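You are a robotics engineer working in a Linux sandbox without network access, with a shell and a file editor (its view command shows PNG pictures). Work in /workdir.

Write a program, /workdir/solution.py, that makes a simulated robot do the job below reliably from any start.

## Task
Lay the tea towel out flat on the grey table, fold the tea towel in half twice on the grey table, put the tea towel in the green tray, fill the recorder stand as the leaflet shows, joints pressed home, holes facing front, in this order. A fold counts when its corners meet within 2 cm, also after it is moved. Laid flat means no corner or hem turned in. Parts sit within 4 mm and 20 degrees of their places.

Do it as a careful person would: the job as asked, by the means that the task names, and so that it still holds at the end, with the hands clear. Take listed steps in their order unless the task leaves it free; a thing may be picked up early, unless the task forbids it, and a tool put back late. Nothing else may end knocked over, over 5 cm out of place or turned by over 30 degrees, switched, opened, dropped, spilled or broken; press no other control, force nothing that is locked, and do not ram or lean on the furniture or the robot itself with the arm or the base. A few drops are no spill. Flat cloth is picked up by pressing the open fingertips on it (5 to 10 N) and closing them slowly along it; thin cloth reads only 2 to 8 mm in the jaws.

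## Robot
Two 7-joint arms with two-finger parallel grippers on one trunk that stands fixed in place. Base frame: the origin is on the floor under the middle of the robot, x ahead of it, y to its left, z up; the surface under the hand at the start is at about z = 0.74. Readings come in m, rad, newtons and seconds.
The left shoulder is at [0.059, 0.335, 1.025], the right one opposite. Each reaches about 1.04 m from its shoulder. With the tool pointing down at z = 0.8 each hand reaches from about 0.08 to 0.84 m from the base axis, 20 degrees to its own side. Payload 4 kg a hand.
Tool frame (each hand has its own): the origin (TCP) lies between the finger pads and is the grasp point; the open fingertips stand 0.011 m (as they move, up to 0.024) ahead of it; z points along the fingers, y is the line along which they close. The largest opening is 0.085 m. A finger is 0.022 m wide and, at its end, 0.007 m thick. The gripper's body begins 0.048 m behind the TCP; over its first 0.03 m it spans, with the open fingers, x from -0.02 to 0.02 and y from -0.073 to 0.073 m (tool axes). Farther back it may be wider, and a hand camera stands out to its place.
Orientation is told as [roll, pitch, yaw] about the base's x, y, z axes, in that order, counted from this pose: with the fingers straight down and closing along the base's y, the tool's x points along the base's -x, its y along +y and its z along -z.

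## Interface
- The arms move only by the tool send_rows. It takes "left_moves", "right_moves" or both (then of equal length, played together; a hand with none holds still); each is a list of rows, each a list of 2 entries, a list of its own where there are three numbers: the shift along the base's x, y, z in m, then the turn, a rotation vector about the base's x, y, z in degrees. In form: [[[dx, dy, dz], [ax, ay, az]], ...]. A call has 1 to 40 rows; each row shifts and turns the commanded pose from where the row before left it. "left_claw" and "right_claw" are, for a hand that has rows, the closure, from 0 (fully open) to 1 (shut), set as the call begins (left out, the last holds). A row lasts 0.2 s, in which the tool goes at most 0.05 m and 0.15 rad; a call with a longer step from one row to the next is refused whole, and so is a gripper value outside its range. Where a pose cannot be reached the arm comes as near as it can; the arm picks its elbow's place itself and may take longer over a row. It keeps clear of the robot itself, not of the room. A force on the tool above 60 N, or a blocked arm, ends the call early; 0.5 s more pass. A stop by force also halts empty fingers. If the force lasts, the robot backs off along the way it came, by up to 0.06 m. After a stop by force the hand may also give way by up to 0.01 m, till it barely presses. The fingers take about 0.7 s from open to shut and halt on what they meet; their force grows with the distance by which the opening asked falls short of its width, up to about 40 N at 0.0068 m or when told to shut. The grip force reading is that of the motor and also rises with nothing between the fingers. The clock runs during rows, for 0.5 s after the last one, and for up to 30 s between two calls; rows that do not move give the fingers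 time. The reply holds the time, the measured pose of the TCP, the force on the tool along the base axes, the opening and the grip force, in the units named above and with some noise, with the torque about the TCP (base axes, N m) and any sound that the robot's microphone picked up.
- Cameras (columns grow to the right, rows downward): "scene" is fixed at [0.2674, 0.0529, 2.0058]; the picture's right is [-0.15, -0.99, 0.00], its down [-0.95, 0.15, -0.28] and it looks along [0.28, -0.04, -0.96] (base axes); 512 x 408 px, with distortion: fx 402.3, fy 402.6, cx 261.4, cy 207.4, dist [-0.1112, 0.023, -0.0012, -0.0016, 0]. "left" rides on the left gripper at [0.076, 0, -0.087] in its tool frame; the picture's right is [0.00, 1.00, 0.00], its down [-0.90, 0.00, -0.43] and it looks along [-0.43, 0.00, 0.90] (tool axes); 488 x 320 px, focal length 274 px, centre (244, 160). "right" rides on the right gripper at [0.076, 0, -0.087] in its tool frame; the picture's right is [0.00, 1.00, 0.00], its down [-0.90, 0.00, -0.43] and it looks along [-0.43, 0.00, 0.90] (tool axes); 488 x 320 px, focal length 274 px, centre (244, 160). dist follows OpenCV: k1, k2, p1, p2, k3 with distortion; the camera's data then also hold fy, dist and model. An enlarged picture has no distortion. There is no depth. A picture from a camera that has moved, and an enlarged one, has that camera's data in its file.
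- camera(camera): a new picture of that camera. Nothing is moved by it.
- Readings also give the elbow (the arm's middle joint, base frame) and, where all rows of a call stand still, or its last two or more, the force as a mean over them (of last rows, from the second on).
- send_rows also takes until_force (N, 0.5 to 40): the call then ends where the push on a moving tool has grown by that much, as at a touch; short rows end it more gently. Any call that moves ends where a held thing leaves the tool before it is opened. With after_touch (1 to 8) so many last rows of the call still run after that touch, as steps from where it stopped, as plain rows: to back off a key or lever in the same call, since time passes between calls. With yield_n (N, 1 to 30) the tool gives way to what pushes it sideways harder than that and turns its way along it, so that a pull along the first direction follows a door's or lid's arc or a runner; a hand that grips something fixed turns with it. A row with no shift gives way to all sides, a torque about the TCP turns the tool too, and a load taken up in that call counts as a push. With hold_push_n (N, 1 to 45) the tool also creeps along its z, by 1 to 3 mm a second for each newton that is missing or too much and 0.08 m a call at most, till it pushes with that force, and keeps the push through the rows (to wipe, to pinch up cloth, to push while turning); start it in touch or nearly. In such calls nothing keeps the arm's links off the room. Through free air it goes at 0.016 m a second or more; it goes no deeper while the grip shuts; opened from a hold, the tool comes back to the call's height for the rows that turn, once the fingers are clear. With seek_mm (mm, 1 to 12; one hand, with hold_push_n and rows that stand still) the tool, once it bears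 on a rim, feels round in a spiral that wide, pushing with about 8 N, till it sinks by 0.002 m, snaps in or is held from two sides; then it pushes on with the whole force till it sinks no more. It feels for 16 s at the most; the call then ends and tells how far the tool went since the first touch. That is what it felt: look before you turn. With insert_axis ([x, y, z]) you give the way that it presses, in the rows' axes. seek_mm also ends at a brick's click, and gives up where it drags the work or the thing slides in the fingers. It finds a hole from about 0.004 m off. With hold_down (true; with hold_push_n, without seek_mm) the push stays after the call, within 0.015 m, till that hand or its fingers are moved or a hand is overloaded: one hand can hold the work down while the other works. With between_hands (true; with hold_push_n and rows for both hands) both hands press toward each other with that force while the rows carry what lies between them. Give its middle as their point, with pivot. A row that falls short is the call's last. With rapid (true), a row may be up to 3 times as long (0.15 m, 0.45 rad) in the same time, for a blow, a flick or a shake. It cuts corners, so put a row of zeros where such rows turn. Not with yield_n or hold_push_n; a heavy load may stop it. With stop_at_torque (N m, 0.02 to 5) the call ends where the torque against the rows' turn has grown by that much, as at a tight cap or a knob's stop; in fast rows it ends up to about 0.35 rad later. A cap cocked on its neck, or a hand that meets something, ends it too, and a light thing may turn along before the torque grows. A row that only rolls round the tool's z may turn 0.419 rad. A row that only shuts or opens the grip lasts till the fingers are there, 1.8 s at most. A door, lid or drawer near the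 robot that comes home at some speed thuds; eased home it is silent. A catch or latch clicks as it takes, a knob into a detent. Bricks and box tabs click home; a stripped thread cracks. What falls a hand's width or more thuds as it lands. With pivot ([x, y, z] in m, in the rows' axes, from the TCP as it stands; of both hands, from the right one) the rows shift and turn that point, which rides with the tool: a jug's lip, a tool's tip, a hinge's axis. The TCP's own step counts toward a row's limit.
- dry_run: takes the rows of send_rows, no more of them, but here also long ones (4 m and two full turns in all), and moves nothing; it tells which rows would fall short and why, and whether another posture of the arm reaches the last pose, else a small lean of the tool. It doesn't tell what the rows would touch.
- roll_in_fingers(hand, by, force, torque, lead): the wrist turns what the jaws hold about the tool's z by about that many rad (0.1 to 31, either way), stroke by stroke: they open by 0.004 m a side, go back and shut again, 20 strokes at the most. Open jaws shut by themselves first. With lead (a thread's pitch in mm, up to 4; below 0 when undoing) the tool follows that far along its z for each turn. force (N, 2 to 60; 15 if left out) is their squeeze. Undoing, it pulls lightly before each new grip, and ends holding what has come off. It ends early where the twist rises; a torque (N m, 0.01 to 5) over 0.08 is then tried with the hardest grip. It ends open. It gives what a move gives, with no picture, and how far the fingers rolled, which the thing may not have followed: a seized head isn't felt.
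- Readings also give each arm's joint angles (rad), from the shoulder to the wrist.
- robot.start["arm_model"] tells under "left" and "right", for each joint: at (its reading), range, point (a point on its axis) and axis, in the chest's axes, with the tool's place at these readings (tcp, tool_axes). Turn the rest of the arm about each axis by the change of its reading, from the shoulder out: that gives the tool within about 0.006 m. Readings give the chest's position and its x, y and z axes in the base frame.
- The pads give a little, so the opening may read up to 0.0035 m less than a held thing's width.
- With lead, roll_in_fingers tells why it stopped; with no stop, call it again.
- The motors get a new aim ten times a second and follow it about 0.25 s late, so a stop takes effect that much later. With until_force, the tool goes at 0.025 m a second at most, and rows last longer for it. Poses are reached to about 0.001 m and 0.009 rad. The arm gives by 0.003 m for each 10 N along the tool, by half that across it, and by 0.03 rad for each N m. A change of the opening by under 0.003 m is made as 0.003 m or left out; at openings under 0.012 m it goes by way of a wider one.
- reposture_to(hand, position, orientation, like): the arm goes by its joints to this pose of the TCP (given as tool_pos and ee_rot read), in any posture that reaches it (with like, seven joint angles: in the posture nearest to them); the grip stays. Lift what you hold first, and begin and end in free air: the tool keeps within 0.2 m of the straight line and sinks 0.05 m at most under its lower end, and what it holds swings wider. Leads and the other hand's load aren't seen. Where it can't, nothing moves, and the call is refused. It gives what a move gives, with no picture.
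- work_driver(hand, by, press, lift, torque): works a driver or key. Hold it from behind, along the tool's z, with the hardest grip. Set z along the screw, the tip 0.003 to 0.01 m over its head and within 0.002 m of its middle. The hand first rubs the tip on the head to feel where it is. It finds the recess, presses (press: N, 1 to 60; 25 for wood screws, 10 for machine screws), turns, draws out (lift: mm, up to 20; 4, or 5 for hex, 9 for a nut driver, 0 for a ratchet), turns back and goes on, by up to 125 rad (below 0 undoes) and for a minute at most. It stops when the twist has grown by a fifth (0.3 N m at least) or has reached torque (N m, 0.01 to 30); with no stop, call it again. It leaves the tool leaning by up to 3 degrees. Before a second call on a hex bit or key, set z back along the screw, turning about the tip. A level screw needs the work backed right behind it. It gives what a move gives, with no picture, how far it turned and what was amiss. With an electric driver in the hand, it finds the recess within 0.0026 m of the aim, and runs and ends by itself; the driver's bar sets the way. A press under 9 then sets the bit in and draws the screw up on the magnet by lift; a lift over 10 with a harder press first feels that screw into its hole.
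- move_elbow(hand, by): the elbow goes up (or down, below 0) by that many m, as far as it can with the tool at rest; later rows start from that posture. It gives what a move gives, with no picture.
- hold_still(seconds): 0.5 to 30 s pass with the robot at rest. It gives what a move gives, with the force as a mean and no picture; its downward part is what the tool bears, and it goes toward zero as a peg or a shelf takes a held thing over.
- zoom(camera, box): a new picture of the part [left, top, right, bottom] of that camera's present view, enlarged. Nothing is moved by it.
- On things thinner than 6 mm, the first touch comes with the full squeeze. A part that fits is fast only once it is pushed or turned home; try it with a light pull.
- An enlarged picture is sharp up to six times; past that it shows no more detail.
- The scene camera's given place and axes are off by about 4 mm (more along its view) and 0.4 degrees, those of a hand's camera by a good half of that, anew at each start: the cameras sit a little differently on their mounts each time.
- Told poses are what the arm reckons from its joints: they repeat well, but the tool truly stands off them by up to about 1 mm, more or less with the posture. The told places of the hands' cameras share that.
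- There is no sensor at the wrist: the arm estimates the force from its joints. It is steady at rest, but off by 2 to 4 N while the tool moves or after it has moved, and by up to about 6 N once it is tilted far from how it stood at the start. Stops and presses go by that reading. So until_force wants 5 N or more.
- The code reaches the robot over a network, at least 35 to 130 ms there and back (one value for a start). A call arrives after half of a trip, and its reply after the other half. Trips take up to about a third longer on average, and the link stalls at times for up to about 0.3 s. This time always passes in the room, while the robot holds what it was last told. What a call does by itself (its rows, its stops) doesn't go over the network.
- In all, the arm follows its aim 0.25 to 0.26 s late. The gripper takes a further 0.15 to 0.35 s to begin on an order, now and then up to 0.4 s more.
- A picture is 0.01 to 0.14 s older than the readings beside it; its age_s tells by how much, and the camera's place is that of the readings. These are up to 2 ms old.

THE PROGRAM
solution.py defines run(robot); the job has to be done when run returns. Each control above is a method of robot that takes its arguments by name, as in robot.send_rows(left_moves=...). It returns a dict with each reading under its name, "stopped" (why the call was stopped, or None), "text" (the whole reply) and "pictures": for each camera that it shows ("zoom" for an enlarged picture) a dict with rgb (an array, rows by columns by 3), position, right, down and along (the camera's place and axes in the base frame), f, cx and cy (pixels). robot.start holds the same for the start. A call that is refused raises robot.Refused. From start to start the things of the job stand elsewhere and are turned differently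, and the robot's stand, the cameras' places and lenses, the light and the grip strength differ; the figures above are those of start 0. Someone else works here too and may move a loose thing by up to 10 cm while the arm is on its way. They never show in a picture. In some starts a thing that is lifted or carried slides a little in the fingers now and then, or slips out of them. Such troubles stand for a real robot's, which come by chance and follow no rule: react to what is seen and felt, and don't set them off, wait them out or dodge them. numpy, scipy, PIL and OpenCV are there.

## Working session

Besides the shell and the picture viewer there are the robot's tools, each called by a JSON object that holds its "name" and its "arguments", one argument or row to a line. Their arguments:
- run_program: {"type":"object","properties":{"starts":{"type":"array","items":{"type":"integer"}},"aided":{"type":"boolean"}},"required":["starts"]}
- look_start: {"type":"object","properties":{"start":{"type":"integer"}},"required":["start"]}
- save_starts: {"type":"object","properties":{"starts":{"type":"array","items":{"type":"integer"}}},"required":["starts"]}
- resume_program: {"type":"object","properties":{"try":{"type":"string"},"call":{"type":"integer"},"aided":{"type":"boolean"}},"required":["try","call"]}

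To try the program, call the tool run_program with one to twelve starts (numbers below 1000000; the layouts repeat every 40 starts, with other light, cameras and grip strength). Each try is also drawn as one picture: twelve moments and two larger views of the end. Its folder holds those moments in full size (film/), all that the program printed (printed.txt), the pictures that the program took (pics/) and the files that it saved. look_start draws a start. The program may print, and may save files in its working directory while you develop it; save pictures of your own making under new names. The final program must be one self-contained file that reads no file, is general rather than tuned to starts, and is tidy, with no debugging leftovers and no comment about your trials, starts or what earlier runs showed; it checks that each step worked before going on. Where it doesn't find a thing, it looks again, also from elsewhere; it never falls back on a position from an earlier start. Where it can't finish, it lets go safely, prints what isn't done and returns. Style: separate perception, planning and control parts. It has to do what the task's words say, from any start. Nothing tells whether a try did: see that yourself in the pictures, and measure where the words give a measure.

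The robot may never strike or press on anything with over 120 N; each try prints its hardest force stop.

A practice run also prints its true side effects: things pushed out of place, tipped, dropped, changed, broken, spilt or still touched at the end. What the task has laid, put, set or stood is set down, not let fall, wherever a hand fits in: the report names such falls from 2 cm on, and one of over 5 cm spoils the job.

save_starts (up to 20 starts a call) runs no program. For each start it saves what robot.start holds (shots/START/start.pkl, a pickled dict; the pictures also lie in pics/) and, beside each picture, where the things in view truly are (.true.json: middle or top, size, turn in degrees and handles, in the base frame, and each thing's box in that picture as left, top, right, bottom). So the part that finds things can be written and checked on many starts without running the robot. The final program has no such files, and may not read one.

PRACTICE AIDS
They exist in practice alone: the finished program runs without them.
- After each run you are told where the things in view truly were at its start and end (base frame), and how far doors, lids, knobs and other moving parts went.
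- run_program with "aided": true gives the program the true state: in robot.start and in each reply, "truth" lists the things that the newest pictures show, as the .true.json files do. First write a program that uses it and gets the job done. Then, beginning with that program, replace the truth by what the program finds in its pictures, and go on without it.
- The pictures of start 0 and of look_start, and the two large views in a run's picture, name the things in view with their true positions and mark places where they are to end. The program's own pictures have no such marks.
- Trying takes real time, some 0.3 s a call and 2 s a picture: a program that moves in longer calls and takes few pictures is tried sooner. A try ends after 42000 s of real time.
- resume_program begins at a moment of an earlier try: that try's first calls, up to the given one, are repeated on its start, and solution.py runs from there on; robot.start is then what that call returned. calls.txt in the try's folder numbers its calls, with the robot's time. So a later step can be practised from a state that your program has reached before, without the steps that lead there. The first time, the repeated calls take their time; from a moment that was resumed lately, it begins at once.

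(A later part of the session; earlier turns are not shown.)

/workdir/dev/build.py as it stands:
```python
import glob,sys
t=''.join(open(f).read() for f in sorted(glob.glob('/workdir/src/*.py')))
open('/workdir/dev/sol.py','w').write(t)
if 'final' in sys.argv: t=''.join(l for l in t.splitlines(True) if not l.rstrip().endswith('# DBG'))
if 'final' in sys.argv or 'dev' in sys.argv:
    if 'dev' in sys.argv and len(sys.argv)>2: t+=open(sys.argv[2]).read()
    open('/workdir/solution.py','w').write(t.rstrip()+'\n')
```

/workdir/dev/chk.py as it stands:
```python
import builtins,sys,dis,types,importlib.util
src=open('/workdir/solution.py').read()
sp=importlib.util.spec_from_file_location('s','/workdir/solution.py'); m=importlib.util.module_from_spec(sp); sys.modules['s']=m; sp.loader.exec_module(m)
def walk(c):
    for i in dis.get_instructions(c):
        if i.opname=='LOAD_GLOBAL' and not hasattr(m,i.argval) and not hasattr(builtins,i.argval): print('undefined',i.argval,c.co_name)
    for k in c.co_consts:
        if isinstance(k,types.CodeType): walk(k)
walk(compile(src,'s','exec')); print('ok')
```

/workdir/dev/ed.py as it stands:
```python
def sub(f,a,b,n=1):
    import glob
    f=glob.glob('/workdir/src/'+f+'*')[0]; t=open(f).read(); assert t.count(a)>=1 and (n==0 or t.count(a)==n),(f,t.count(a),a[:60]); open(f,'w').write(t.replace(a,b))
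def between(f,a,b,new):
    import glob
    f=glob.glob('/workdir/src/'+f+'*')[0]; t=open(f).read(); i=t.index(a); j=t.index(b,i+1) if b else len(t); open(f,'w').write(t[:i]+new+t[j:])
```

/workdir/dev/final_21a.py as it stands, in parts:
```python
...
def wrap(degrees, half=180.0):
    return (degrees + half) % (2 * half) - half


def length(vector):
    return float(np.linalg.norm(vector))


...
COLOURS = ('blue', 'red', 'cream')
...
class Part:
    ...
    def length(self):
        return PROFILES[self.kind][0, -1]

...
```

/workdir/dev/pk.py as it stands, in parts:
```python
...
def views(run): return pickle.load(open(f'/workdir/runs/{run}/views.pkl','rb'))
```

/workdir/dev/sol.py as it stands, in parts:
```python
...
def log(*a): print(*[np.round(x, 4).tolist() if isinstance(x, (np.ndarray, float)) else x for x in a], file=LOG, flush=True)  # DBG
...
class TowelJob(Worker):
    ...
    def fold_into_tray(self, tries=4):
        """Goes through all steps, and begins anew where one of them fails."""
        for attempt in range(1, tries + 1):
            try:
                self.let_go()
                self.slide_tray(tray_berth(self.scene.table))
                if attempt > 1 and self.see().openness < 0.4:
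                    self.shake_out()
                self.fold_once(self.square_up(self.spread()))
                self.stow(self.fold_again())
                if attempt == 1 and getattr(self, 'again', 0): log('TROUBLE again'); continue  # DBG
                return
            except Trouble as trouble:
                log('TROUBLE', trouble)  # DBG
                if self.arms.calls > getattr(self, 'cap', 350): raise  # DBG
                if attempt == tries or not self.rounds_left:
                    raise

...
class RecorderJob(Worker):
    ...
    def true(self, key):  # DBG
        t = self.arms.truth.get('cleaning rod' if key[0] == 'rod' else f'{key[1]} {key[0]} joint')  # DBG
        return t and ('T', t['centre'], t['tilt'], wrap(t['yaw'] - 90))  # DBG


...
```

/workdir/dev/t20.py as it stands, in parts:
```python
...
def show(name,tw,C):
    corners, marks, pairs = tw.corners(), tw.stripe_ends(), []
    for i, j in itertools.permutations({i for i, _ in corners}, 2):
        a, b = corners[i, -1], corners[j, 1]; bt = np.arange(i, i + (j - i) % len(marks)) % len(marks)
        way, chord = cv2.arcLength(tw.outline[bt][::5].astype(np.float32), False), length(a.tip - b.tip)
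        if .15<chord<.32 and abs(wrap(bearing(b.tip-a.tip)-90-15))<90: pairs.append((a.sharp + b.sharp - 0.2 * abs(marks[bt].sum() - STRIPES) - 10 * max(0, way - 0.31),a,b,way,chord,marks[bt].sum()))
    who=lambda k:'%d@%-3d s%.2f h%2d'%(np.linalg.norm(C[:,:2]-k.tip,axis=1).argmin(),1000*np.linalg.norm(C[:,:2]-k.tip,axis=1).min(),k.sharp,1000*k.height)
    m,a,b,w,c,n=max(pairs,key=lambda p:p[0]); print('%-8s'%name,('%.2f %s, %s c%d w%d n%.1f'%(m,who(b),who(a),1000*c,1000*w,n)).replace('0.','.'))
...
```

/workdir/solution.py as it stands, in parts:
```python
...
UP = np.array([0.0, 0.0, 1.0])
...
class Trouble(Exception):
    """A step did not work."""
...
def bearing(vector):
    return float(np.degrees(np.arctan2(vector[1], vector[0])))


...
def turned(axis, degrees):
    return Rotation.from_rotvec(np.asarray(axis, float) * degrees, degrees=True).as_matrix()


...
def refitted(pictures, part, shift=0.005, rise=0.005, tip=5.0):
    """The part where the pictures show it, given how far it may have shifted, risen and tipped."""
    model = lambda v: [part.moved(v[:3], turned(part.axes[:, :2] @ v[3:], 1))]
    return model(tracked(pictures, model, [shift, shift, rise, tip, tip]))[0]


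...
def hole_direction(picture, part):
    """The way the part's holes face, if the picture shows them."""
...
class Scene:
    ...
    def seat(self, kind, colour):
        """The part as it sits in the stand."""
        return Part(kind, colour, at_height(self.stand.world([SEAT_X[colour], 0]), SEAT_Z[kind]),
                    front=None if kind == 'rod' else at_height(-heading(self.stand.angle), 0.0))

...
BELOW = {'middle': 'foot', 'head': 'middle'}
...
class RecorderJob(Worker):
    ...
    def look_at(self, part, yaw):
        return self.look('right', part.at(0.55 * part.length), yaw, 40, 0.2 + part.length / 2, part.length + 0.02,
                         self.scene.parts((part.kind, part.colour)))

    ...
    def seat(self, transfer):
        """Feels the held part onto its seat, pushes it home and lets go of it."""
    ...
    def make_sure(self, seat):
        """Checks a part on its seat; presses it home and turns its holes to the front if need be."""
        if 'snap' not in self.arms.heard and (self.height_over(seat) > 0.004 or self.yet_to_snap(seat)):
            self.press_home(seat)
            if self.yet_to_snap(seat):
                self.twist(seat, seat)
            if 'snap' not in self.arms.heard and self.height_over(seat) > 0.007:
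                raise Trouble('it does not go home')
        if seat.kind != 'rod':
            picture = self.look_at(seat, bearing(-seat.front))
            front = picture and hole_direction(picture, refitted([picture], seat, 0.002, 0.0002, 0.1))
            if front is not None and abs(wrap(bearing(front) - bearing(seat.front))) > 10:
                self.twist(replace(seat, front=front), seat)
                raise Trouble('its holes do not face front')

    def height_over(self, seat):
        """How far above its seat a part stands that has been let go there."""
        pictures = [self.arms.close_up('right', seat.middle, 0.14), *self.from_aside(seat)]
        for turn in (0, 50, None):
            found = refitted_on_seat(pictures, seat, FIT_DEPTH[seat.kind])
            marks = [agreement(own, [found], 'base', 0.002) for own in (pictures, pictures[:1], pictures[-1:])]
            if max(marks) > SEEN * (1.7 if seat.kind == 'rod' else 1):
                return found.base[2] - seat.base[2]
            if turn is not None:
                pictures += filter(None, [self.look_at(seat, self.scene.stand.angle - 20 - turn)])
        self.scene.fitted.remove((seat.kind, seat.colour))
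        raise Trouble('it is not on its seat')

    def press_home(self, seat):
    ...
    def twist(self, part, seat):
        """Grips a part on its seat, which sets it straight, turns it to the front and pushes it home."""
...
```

View /workdir/runs/109_start255/film.png

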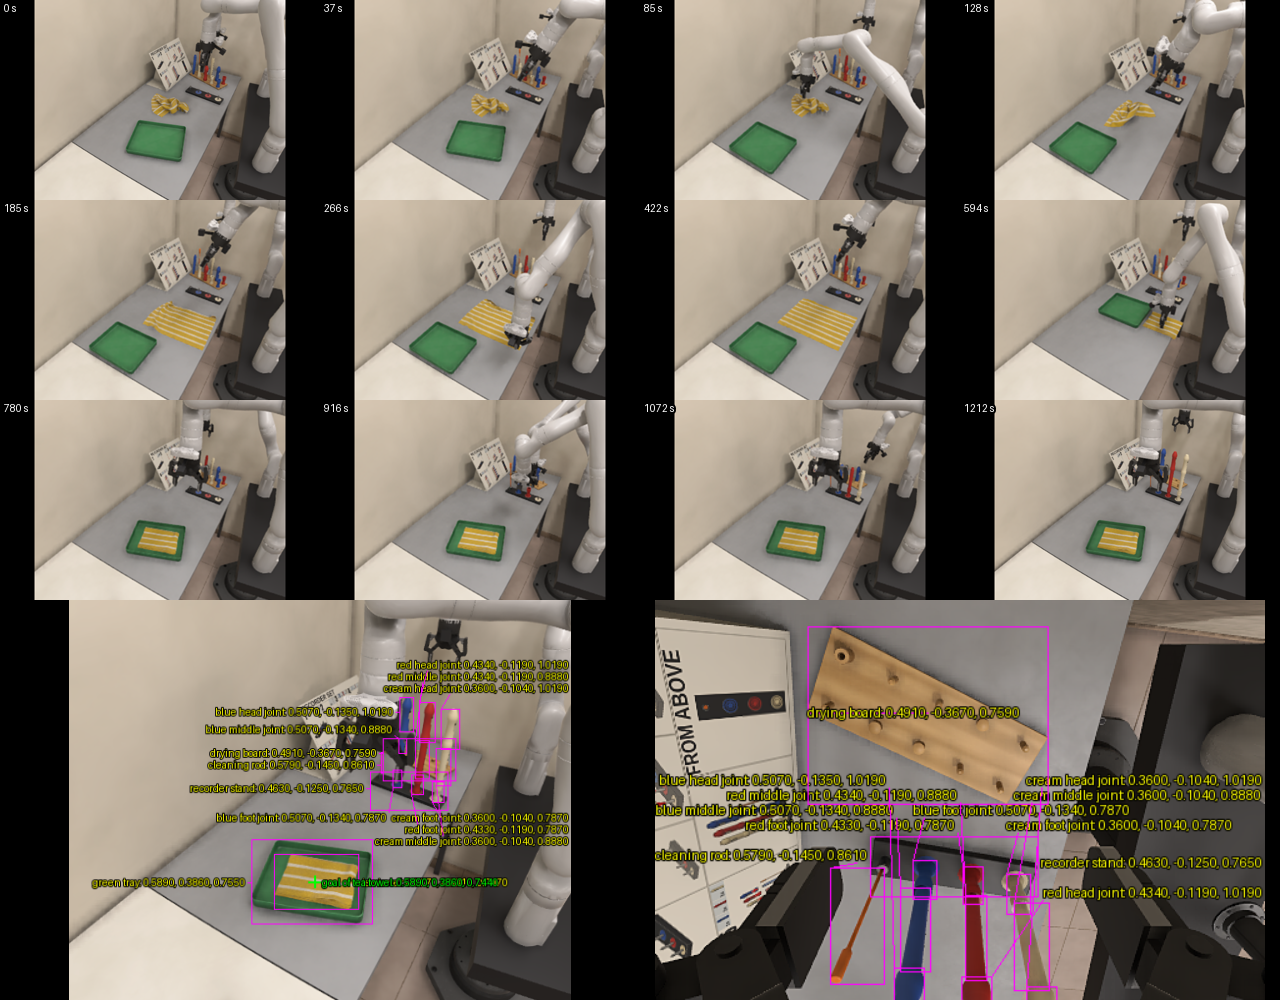

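```bash
cd /workdir; cd dev; cat > t47.py <<'E'
from lay import *
from pk import *
A=[]
for d in sorted(sum((glob.glob(f'/workdir/runs/{p}*/views.pkl') for p in sys.argv[1:]),[])):
    r=d.split('/')[3]; V=views(r); T=V[-1]['truth']
    if 'cream head joint' not in T or T['cream head joint']['centre'][2]<1: continue
    ang=lambda T,c,k:wrap(T[f'{c} {k} joint']['yaw']-T['recorder stand']['yaw'])
    a=np.array([[ang(T,c,k) for k in ('foot','middle','head')] for c in COLOURS]); A.append(a)
    for c,row in zip(COLOURS,a):
        if abs(row).max()>9:
            h=[]
            for v in V:
                t=v['truth']
                if all(f'{c} {k} joint' in t for k in ('foot','middle','head')):
                    s=tuple(int(ang(t,c,k)) for k in ('foot','middle','head') if length(np.array(t[f'{c} {k} joint']['centre'])-T[f'{c} {k} joint']['centre'])<.02)
                    if s and (not h or h[-1][1]!=s): h.append((v['call'],s))
            print(r,c,h)
A=np.array(A); print(len(A),A.mean(0).round(1),A.std(0).round(1),sep='\n')
E
python t47.py 095 097 099 100 108; cat ../src/65_grasps.py | sed -n 1,130p; grep -n "def hole_direction" -A32 ../src/40_parts.py
```

```text
095_start120 blue [(361, (-4,)), (430, (-5, -1)), (453, (-11, -9)), (498, (-11, -9, 0))]
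095_start122 cream [(479, (16,)), (556, (16, 0)), (645, (16, 0, 1))]
095_start123 cream [(402, (-15,)), (480, (-14, 2)), (549, (-14, 2, 0))]
095_start125 cream [(481, (-1,)), (559, (-1, -1)), (831, (-11, -10)), (856, (-11, -11, -3))]
095_start128 red [(408, (-6,)), (478, (-5, 0)), (525, (-14, -10)), (551, (-14, -10, -1))]
095_start154 blue [(9, (8,)), (420, (8, 17)), (450, (8, 8, 17))]
095_start157 red [(8, (7,)), (388, (-17, 7)), (456, (-18, -2, 7))]
095_start157 cream [(405, (-17,)), (415, (-18,)), (482, (-19, -3)), (827, (-19, -3, -1))]
097_start55 red [(618, (2,)), (690, (2, -1)), (755, (2, -1, -161))]
097_start59 blue [(556, (0,)), (645, (0, 0)), (983, (0, 0, 120))]
100_start162 cream [(552, (-1,)), (632, (-1, -11)), (642, (11, 0)), (717, (11, 0, -2))]
47
[[-2.2 -1.1  1.9]
 [-0.9 -1.2 -4. ]
 [-1.4 -1.4 -1. ]]
[[ 4.   2.9 17.8]
 [ 4.   2.3 23.2]
 [ 5.3  1.9  1.4]]

GRIP_HEIGHT = {'rod': 0.195, 'foot': 0.052, 'middle': 0.137, 'head': 0.098}
LYING_GRIP_HEIGHTS = {'rod': [0.192, 0.14, 0.09, 0.04], 'foot': [0.047, 0.03, 0.016], 'middle': [0.11, 0.08, 0.05], 'head': [0.065, 0.088, 0.04]}
FIT_DEPTH = {'rod': 0.024, 'foot': 0.034, 'middle': 0.016, 'head': 0.016}
TIP_AHEAD = 0.024
MOST_LEAN = 52
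LEAST_ROOM, AMPLE_ROOM = 0.002, 0.014


@dataclass(eq=False)
class Transfer:
    """The hand's poses for taking a part and for setting it on its target."""
    take: Pose
    put: Pose
    opening: float
    target: Part
    room: float
    seats: bool = False


def carried(part, start, end):
    """Where a held part is once the hand has gone from one pose to another."""
    return part.moved(end.p - start.p, end.axes @ start.axes.T, start.p)


def bringing(pose, part, target, near_yaw=180.0):
    """The pose in which a hand that holds the part in `pose` has it on the target."""
    if part.front is None or target.front is None:
        turn = Rotation.align_vectors([target.axis], [part.axis])[0].as_matrix()
    else:
        turn = target.axes @ part.axes.T
    return Pose.of(target.base + turn @ (pose.p - part.base), turn @ pose.axes, near_yaw)


def loaded_balls(pose, part):
    """The hand's balls with those of the part that it holds."""
    heights = np.linspace(0.005, part.length - 0.005, 14)
    return np.vstack([hand_balls(0.03), np.column_stack([pose.local(part.at(heights)), part.radius(heights)])])


def grasp_poses(part):
    """Poses whose jaws close across the part."""
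    if part.upright:
        heights, yaws, leans = [GRIP_HEIGHT[part.kind]], range(0, 360, 10), (0, -6, 6, -12, 12, -20, 20, -30, 30, -42, 42)
    else:
        part = replace(part, front=None)
        heights, yaws, leans = LYING_GRIP_HEIGHTS[part.kind], (-10, 0, 10, 170, 180, 190), range(-120, 121, 10)
    for height, yaw, lean in itertools.product(heights, yaws, leans):
        axes = part.axes @ Pose(np.zeros(3), yaw, heading(yaw) * lean).axes
        depth = 0.019
        if not part.upright:
            corner = 0.011 * abs(axes[2, 0]) + (part.radius(height) + 0.015) * abs(axes[2, 1])
            depth = (axis_height(part, height) - 0.0015 - corner) / max(-axes[2, 2], 1e-6)
        if depth > (-0.005 if part.kind == 'rod' and height > 0.18 and yaw % 180 == 0 else 0.001) and axes[2, 2] < -0.5:
            for depth in (depth, 0.003) if not part.upright and lean in (-90, 90) and depth > 0.006 else (depth,):
                yield unwound('right', Pose.of(part.at(height), axes).backed(TIP_AHEAD - min(depth, 0.019)))


def axis_height(part, along):
    """How high the axis of a lying part is above the table."""
    radii = PROFILES[part.kind][1]
    return np.interp(along, (0, 0.176), radii[[0, -1]]) if part.kind == 'rod' else radii.max()


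def hover_pose(transfer):
    """Above the target and a little aside, so that the camera sees both it and the part in the hand."""
    put = transfer.put
    return put.shifted(UP * (FIT_DEPTH[transfer.target.kind] + 0.04)).shifted(-0.022 * unit(put.axes[:2, 0]))


def pressing(scene, seat, yaw_now):
    """A pose with the fingertips above a part that stands too high on its seat."""
    for yaw in sorted(range(60, 301, 20), key=lambda yaw: abs(yaw - yaw_now)):
        pose = tip_pose('right', seat.top, yaw, scene.obstacles((seat.kind, seat.colour)), (0, -30, 30))
        if pose:
            return tip_pose('right', seat.top + (FIT_DEPTH[seat.kind] + 0.012) * UP, yaw, ways=(0, -30, 30))
    raise Trouble('there is no room to press it home')


def jaw_opening(part):
    return 2 * PROFILES[part.kind][1].max() + (0.014 if part.upright else 0.008)


def things_about(scene, part):
    """The two walls, and then what is near the part or reaches up to the arm."""
    things, places = scene.obstacles(but=(part.kind, part.colour)), np.array([part.base, part.top, part.base + 0.7 * UP])
    return things[:2] + [thing for thing in things[2:] if (thing.distance(places) < [0.25, 0.25, 0.6]).any()]


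def room_at(poses, balls, things):
    """The hand's clearance in the poses, as far as more of it matters; below zero if the arm cannot get there."""
    if length(poses[0].lean) > MOST_LEAN or not (in_reach('right', poses[0]) and in_reach('right', poses[-1])) \
            or clearance(np.array([[*poses[0].backed(WRIST_TO_TCP + 0.04).p, 0.095]]), things[:2]) < 0 \
            or clearance(forearm_balls('right', poses[0], 0.08), things[2:]) < 0.012:
        return -1.0
    balls = np.concatenate([placed(balls, pose) for pose in poses])
    return min(clearance(balls, things), AMPLE_ROOM) if min(balls[:, 2] - balls[:, 3]) > TABLE_Z - 0.006 else -1.0


def plan_putting(scene, part, take, targets):
    """The best way to set a part, held in the pose `take`, on one of the targets; None if there is none."""
    options, balls = [], hand_balls(jaw_opening(part))
    for target in targets:
        first, things = bringing(take, part, target), things_about(scene, target)
        for spin in range(0, 360, 20) if target.upright and (part.front is None or target.front is None) else (0,):
            turn = turned(UP, spin)
            put = unwound('right', Pose.of(target.base + turn @ (first.p - target.base), turn @ first.axes))
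            transfer = Transfer(take, put, jaw_opening(part), target, 0.0)
            transfer.room = room_at([put.shifted(-0.005 * UP), put.shifted(0.02 * UP), hover_pose(transfer)], balls, things)
            if transfer.room > LEAST_ROOM:
                options.append(transfer)
    return max(options, key=lambda option: option.room - 0.00001 * option.put.turn_to(take), default=None)


def clear_grasps(scene, part):
    """The poses in which the part can be taken, each after its clearance."""
    balls, things = hand_balls(jaw_opening(part)), things_about(scene, part)
    takes = [(room_at([take.shifted(UP * rise) for rise in (0, 0.025, 0.05, 0.075)], balls, things), take)
             for take in grasp_poses(part)]
    return [(room, take) for room, take in takes if room > LEAST_ROOM and clearance(placed(balls, take), [part]) > LEAST_ROOM]


def plan_transfer(scene, part, takes, targets, yaw_now):
    """The roomiest and most upright way to bring the part onto one of the targets; None if there is none."""
    def cost(take, put):
        looks_away = part.upright and put.axes[2, 0] < -0.25
        return 0.0002 * max(length(take.lean), length(put.lean)) + 0.00001 * abs(take.yaw - yaw_now) + 0.003 * looks_away

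    best_mark, best = -np.inf, None
    for room, take in sorted(takes, key=lambda option: cost(option[1], option[1]) - option[0]):
202:def hole_direction(picture, part):
203-    """The way the part's holes face, if the picture shows them."""
204-    near = unit(picture.position - part.at((picture.position - part.base) @ part.axis))
205-    side, angles = np.cross(part.axis, near), np.radians(np.arange(-62, 63, 2))
206-    light, half = picture.rgb.max(-1), HOLE_WIDTH[part.kind] / 2
207-    own = 1 - picture.like('blue') - picture.like('red') ** 3 if part.colour == 'cream' else picture.like(part.colour)
208-
209-    def surface(image, hole, above, aside):
210-        heights = hole + above + np.linspace(-0.003, 0.003, 7)
211-        turn = (angles + aside / part.radius(hole))[:, None]
212-        spokes = np.cos(turn) * near + np.sin(turn) * side
213-        values, seen = picture.sample(image, part.at(heights)[:, None] + (part.radius(heights)[:, None, None] + 0.0005) * spokes)
214-        return values * seen
215-
216-    marks = []
217-    for hole in HOLE_HEIGHTS[part.kind]:
218-        inside = np.mean([surface(light, hole, 0, aside) for aside in np.linspace(-0.8, 0.8, 5) * half], 0)
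219-        spots = [(0.0065, 0), (0, -half - 0.002), (0, half + 0.002)]
220-        around = np.min([surface(light, hole, *spot) for spot in spots + [(-0.0065, 0)]], 0)
221-        unhidden = np.mean([surface(own, hole, *spot) for spot in spots], 0) > 0.5
222-        marks.append((unhidden * np.maximum(1 - inside / (around + 1), 0)).max(0))
223-    marks = np.mean(marks, 0)
224-    log('   holes', marks.max(), np.degrees(angles[np.argmax(marks)]))  # DBG
225-    if marks.max() < 0.25:
226-        return None
227-    angle = np.average(angles, weights=np.maximum(marks - 0.7 * marks.max(), 0))
228-    return np.cos(angle) * near + np.sin(angle) * side
229-
230-
231-def socket_place(picture, near):
232-    """The middle of the rod's socket, a bright ring round a dark bore, if the picture shows it."""
233-    grid = Grid(Frame(near[:2], 0), (0.036, 0.036), 0.00025)
234-    light, seen = picture.sample(picture.rgb.mean(-1), at_height(grid.points, STAND_TOP_Z + 0.0245))
```

```bash
cd /workdir/dev && python - <<'E'
from ed import *
between('90',"        if seat.kind != 'rod':\n            picture = self.look_at(seat, bearing(-seat.front))","    def height_over(self, seat):",'''        if seat.kind != 'rod':
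            self.face_front(seat)

    def face_front(self, seat):
        """Turns a joint to the front together with the one below it, which may have turned under the push."""
        turns = self.seen_turn(seat)
        if seat.kind in BELOW:
            turns = (turns or [0]) + [turn for turn in self.seen_turn(self.scene.seat(BELOW[seat.kind], seat.colour)) if abs(turn) < 28]
        if turns and np.abs(turns).max() > 9 and abs(np.mean(turns)) > 4:
            self.twist(replace(seat, front=turned(UP, np.mean(turns)) @ seat.front), seat)
            raise Trouble('its holes do not face front')

    def seen_turn(self, seat):
        """How far a seated joint's holes are off the front, in a list that is empty if they do not show."""
        picture = self.look_at(seat, bearing(-seat.front))
        front = picture and hole_direction(picture, refitted([picture], seat, 0.002, 0.0002, 0.1))
        log('front', seat.colour, seat.kind, picture is not None, front is not None and wrap(bearing(front) - bearing(seat.front)), self.arms.truth and wrap(self.true((seat.kind, seat.colour))[3] - bearing(seat.front)))  # DBG
        return [] if front is None else [wrap(bearing(front) - bearing(seat.front))]

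''')
sub('80',"getattr(self, 'cap', 350)","getattr(self, 'cap', 700)",2)
E
cd ..; python dev/build.py dev && python dev/chk.py && python -m py_compile solution.py; grep -h "^front" runs/108_start20[13]/log.txt | head -5; grep -n "survey" runs/108_start201/log.txt | head -1 | cut -c1-500
```

```text
ok
front 6.2735 ('T', [0.67, -0.253, 0.787], 2, -172.0)
front 5.978 ('T', [0.595, -0.256, 0.787], 2, -173.0)
front -0.8491 ('T', [0.52, -0.26, 0.787], 0, -178.0)
front -1.4508 ('T', [0.669, -0.252, 0.888], 0, -178.0)
front -1.5383 ('T', [0.594, -0.257, 0.888], 0, -178.0)
23:survey Frame(origin=array([ 0.72474643, -0.01220832]), angle=np.float64(2.5)) [Frame(origin=array([0.65662125, 0.31999383]), angle=np.float64(-1.3155307009788035)), Frame(origin=array([ 0.94196494, -0.23024335]), angle=-3.5), Frame(origin=array([ 0.62568844, -0.25375907]), angle=3.0), Frame(origin=array([ 0.64069935, -0.39123515]), angle=9.0)]
```

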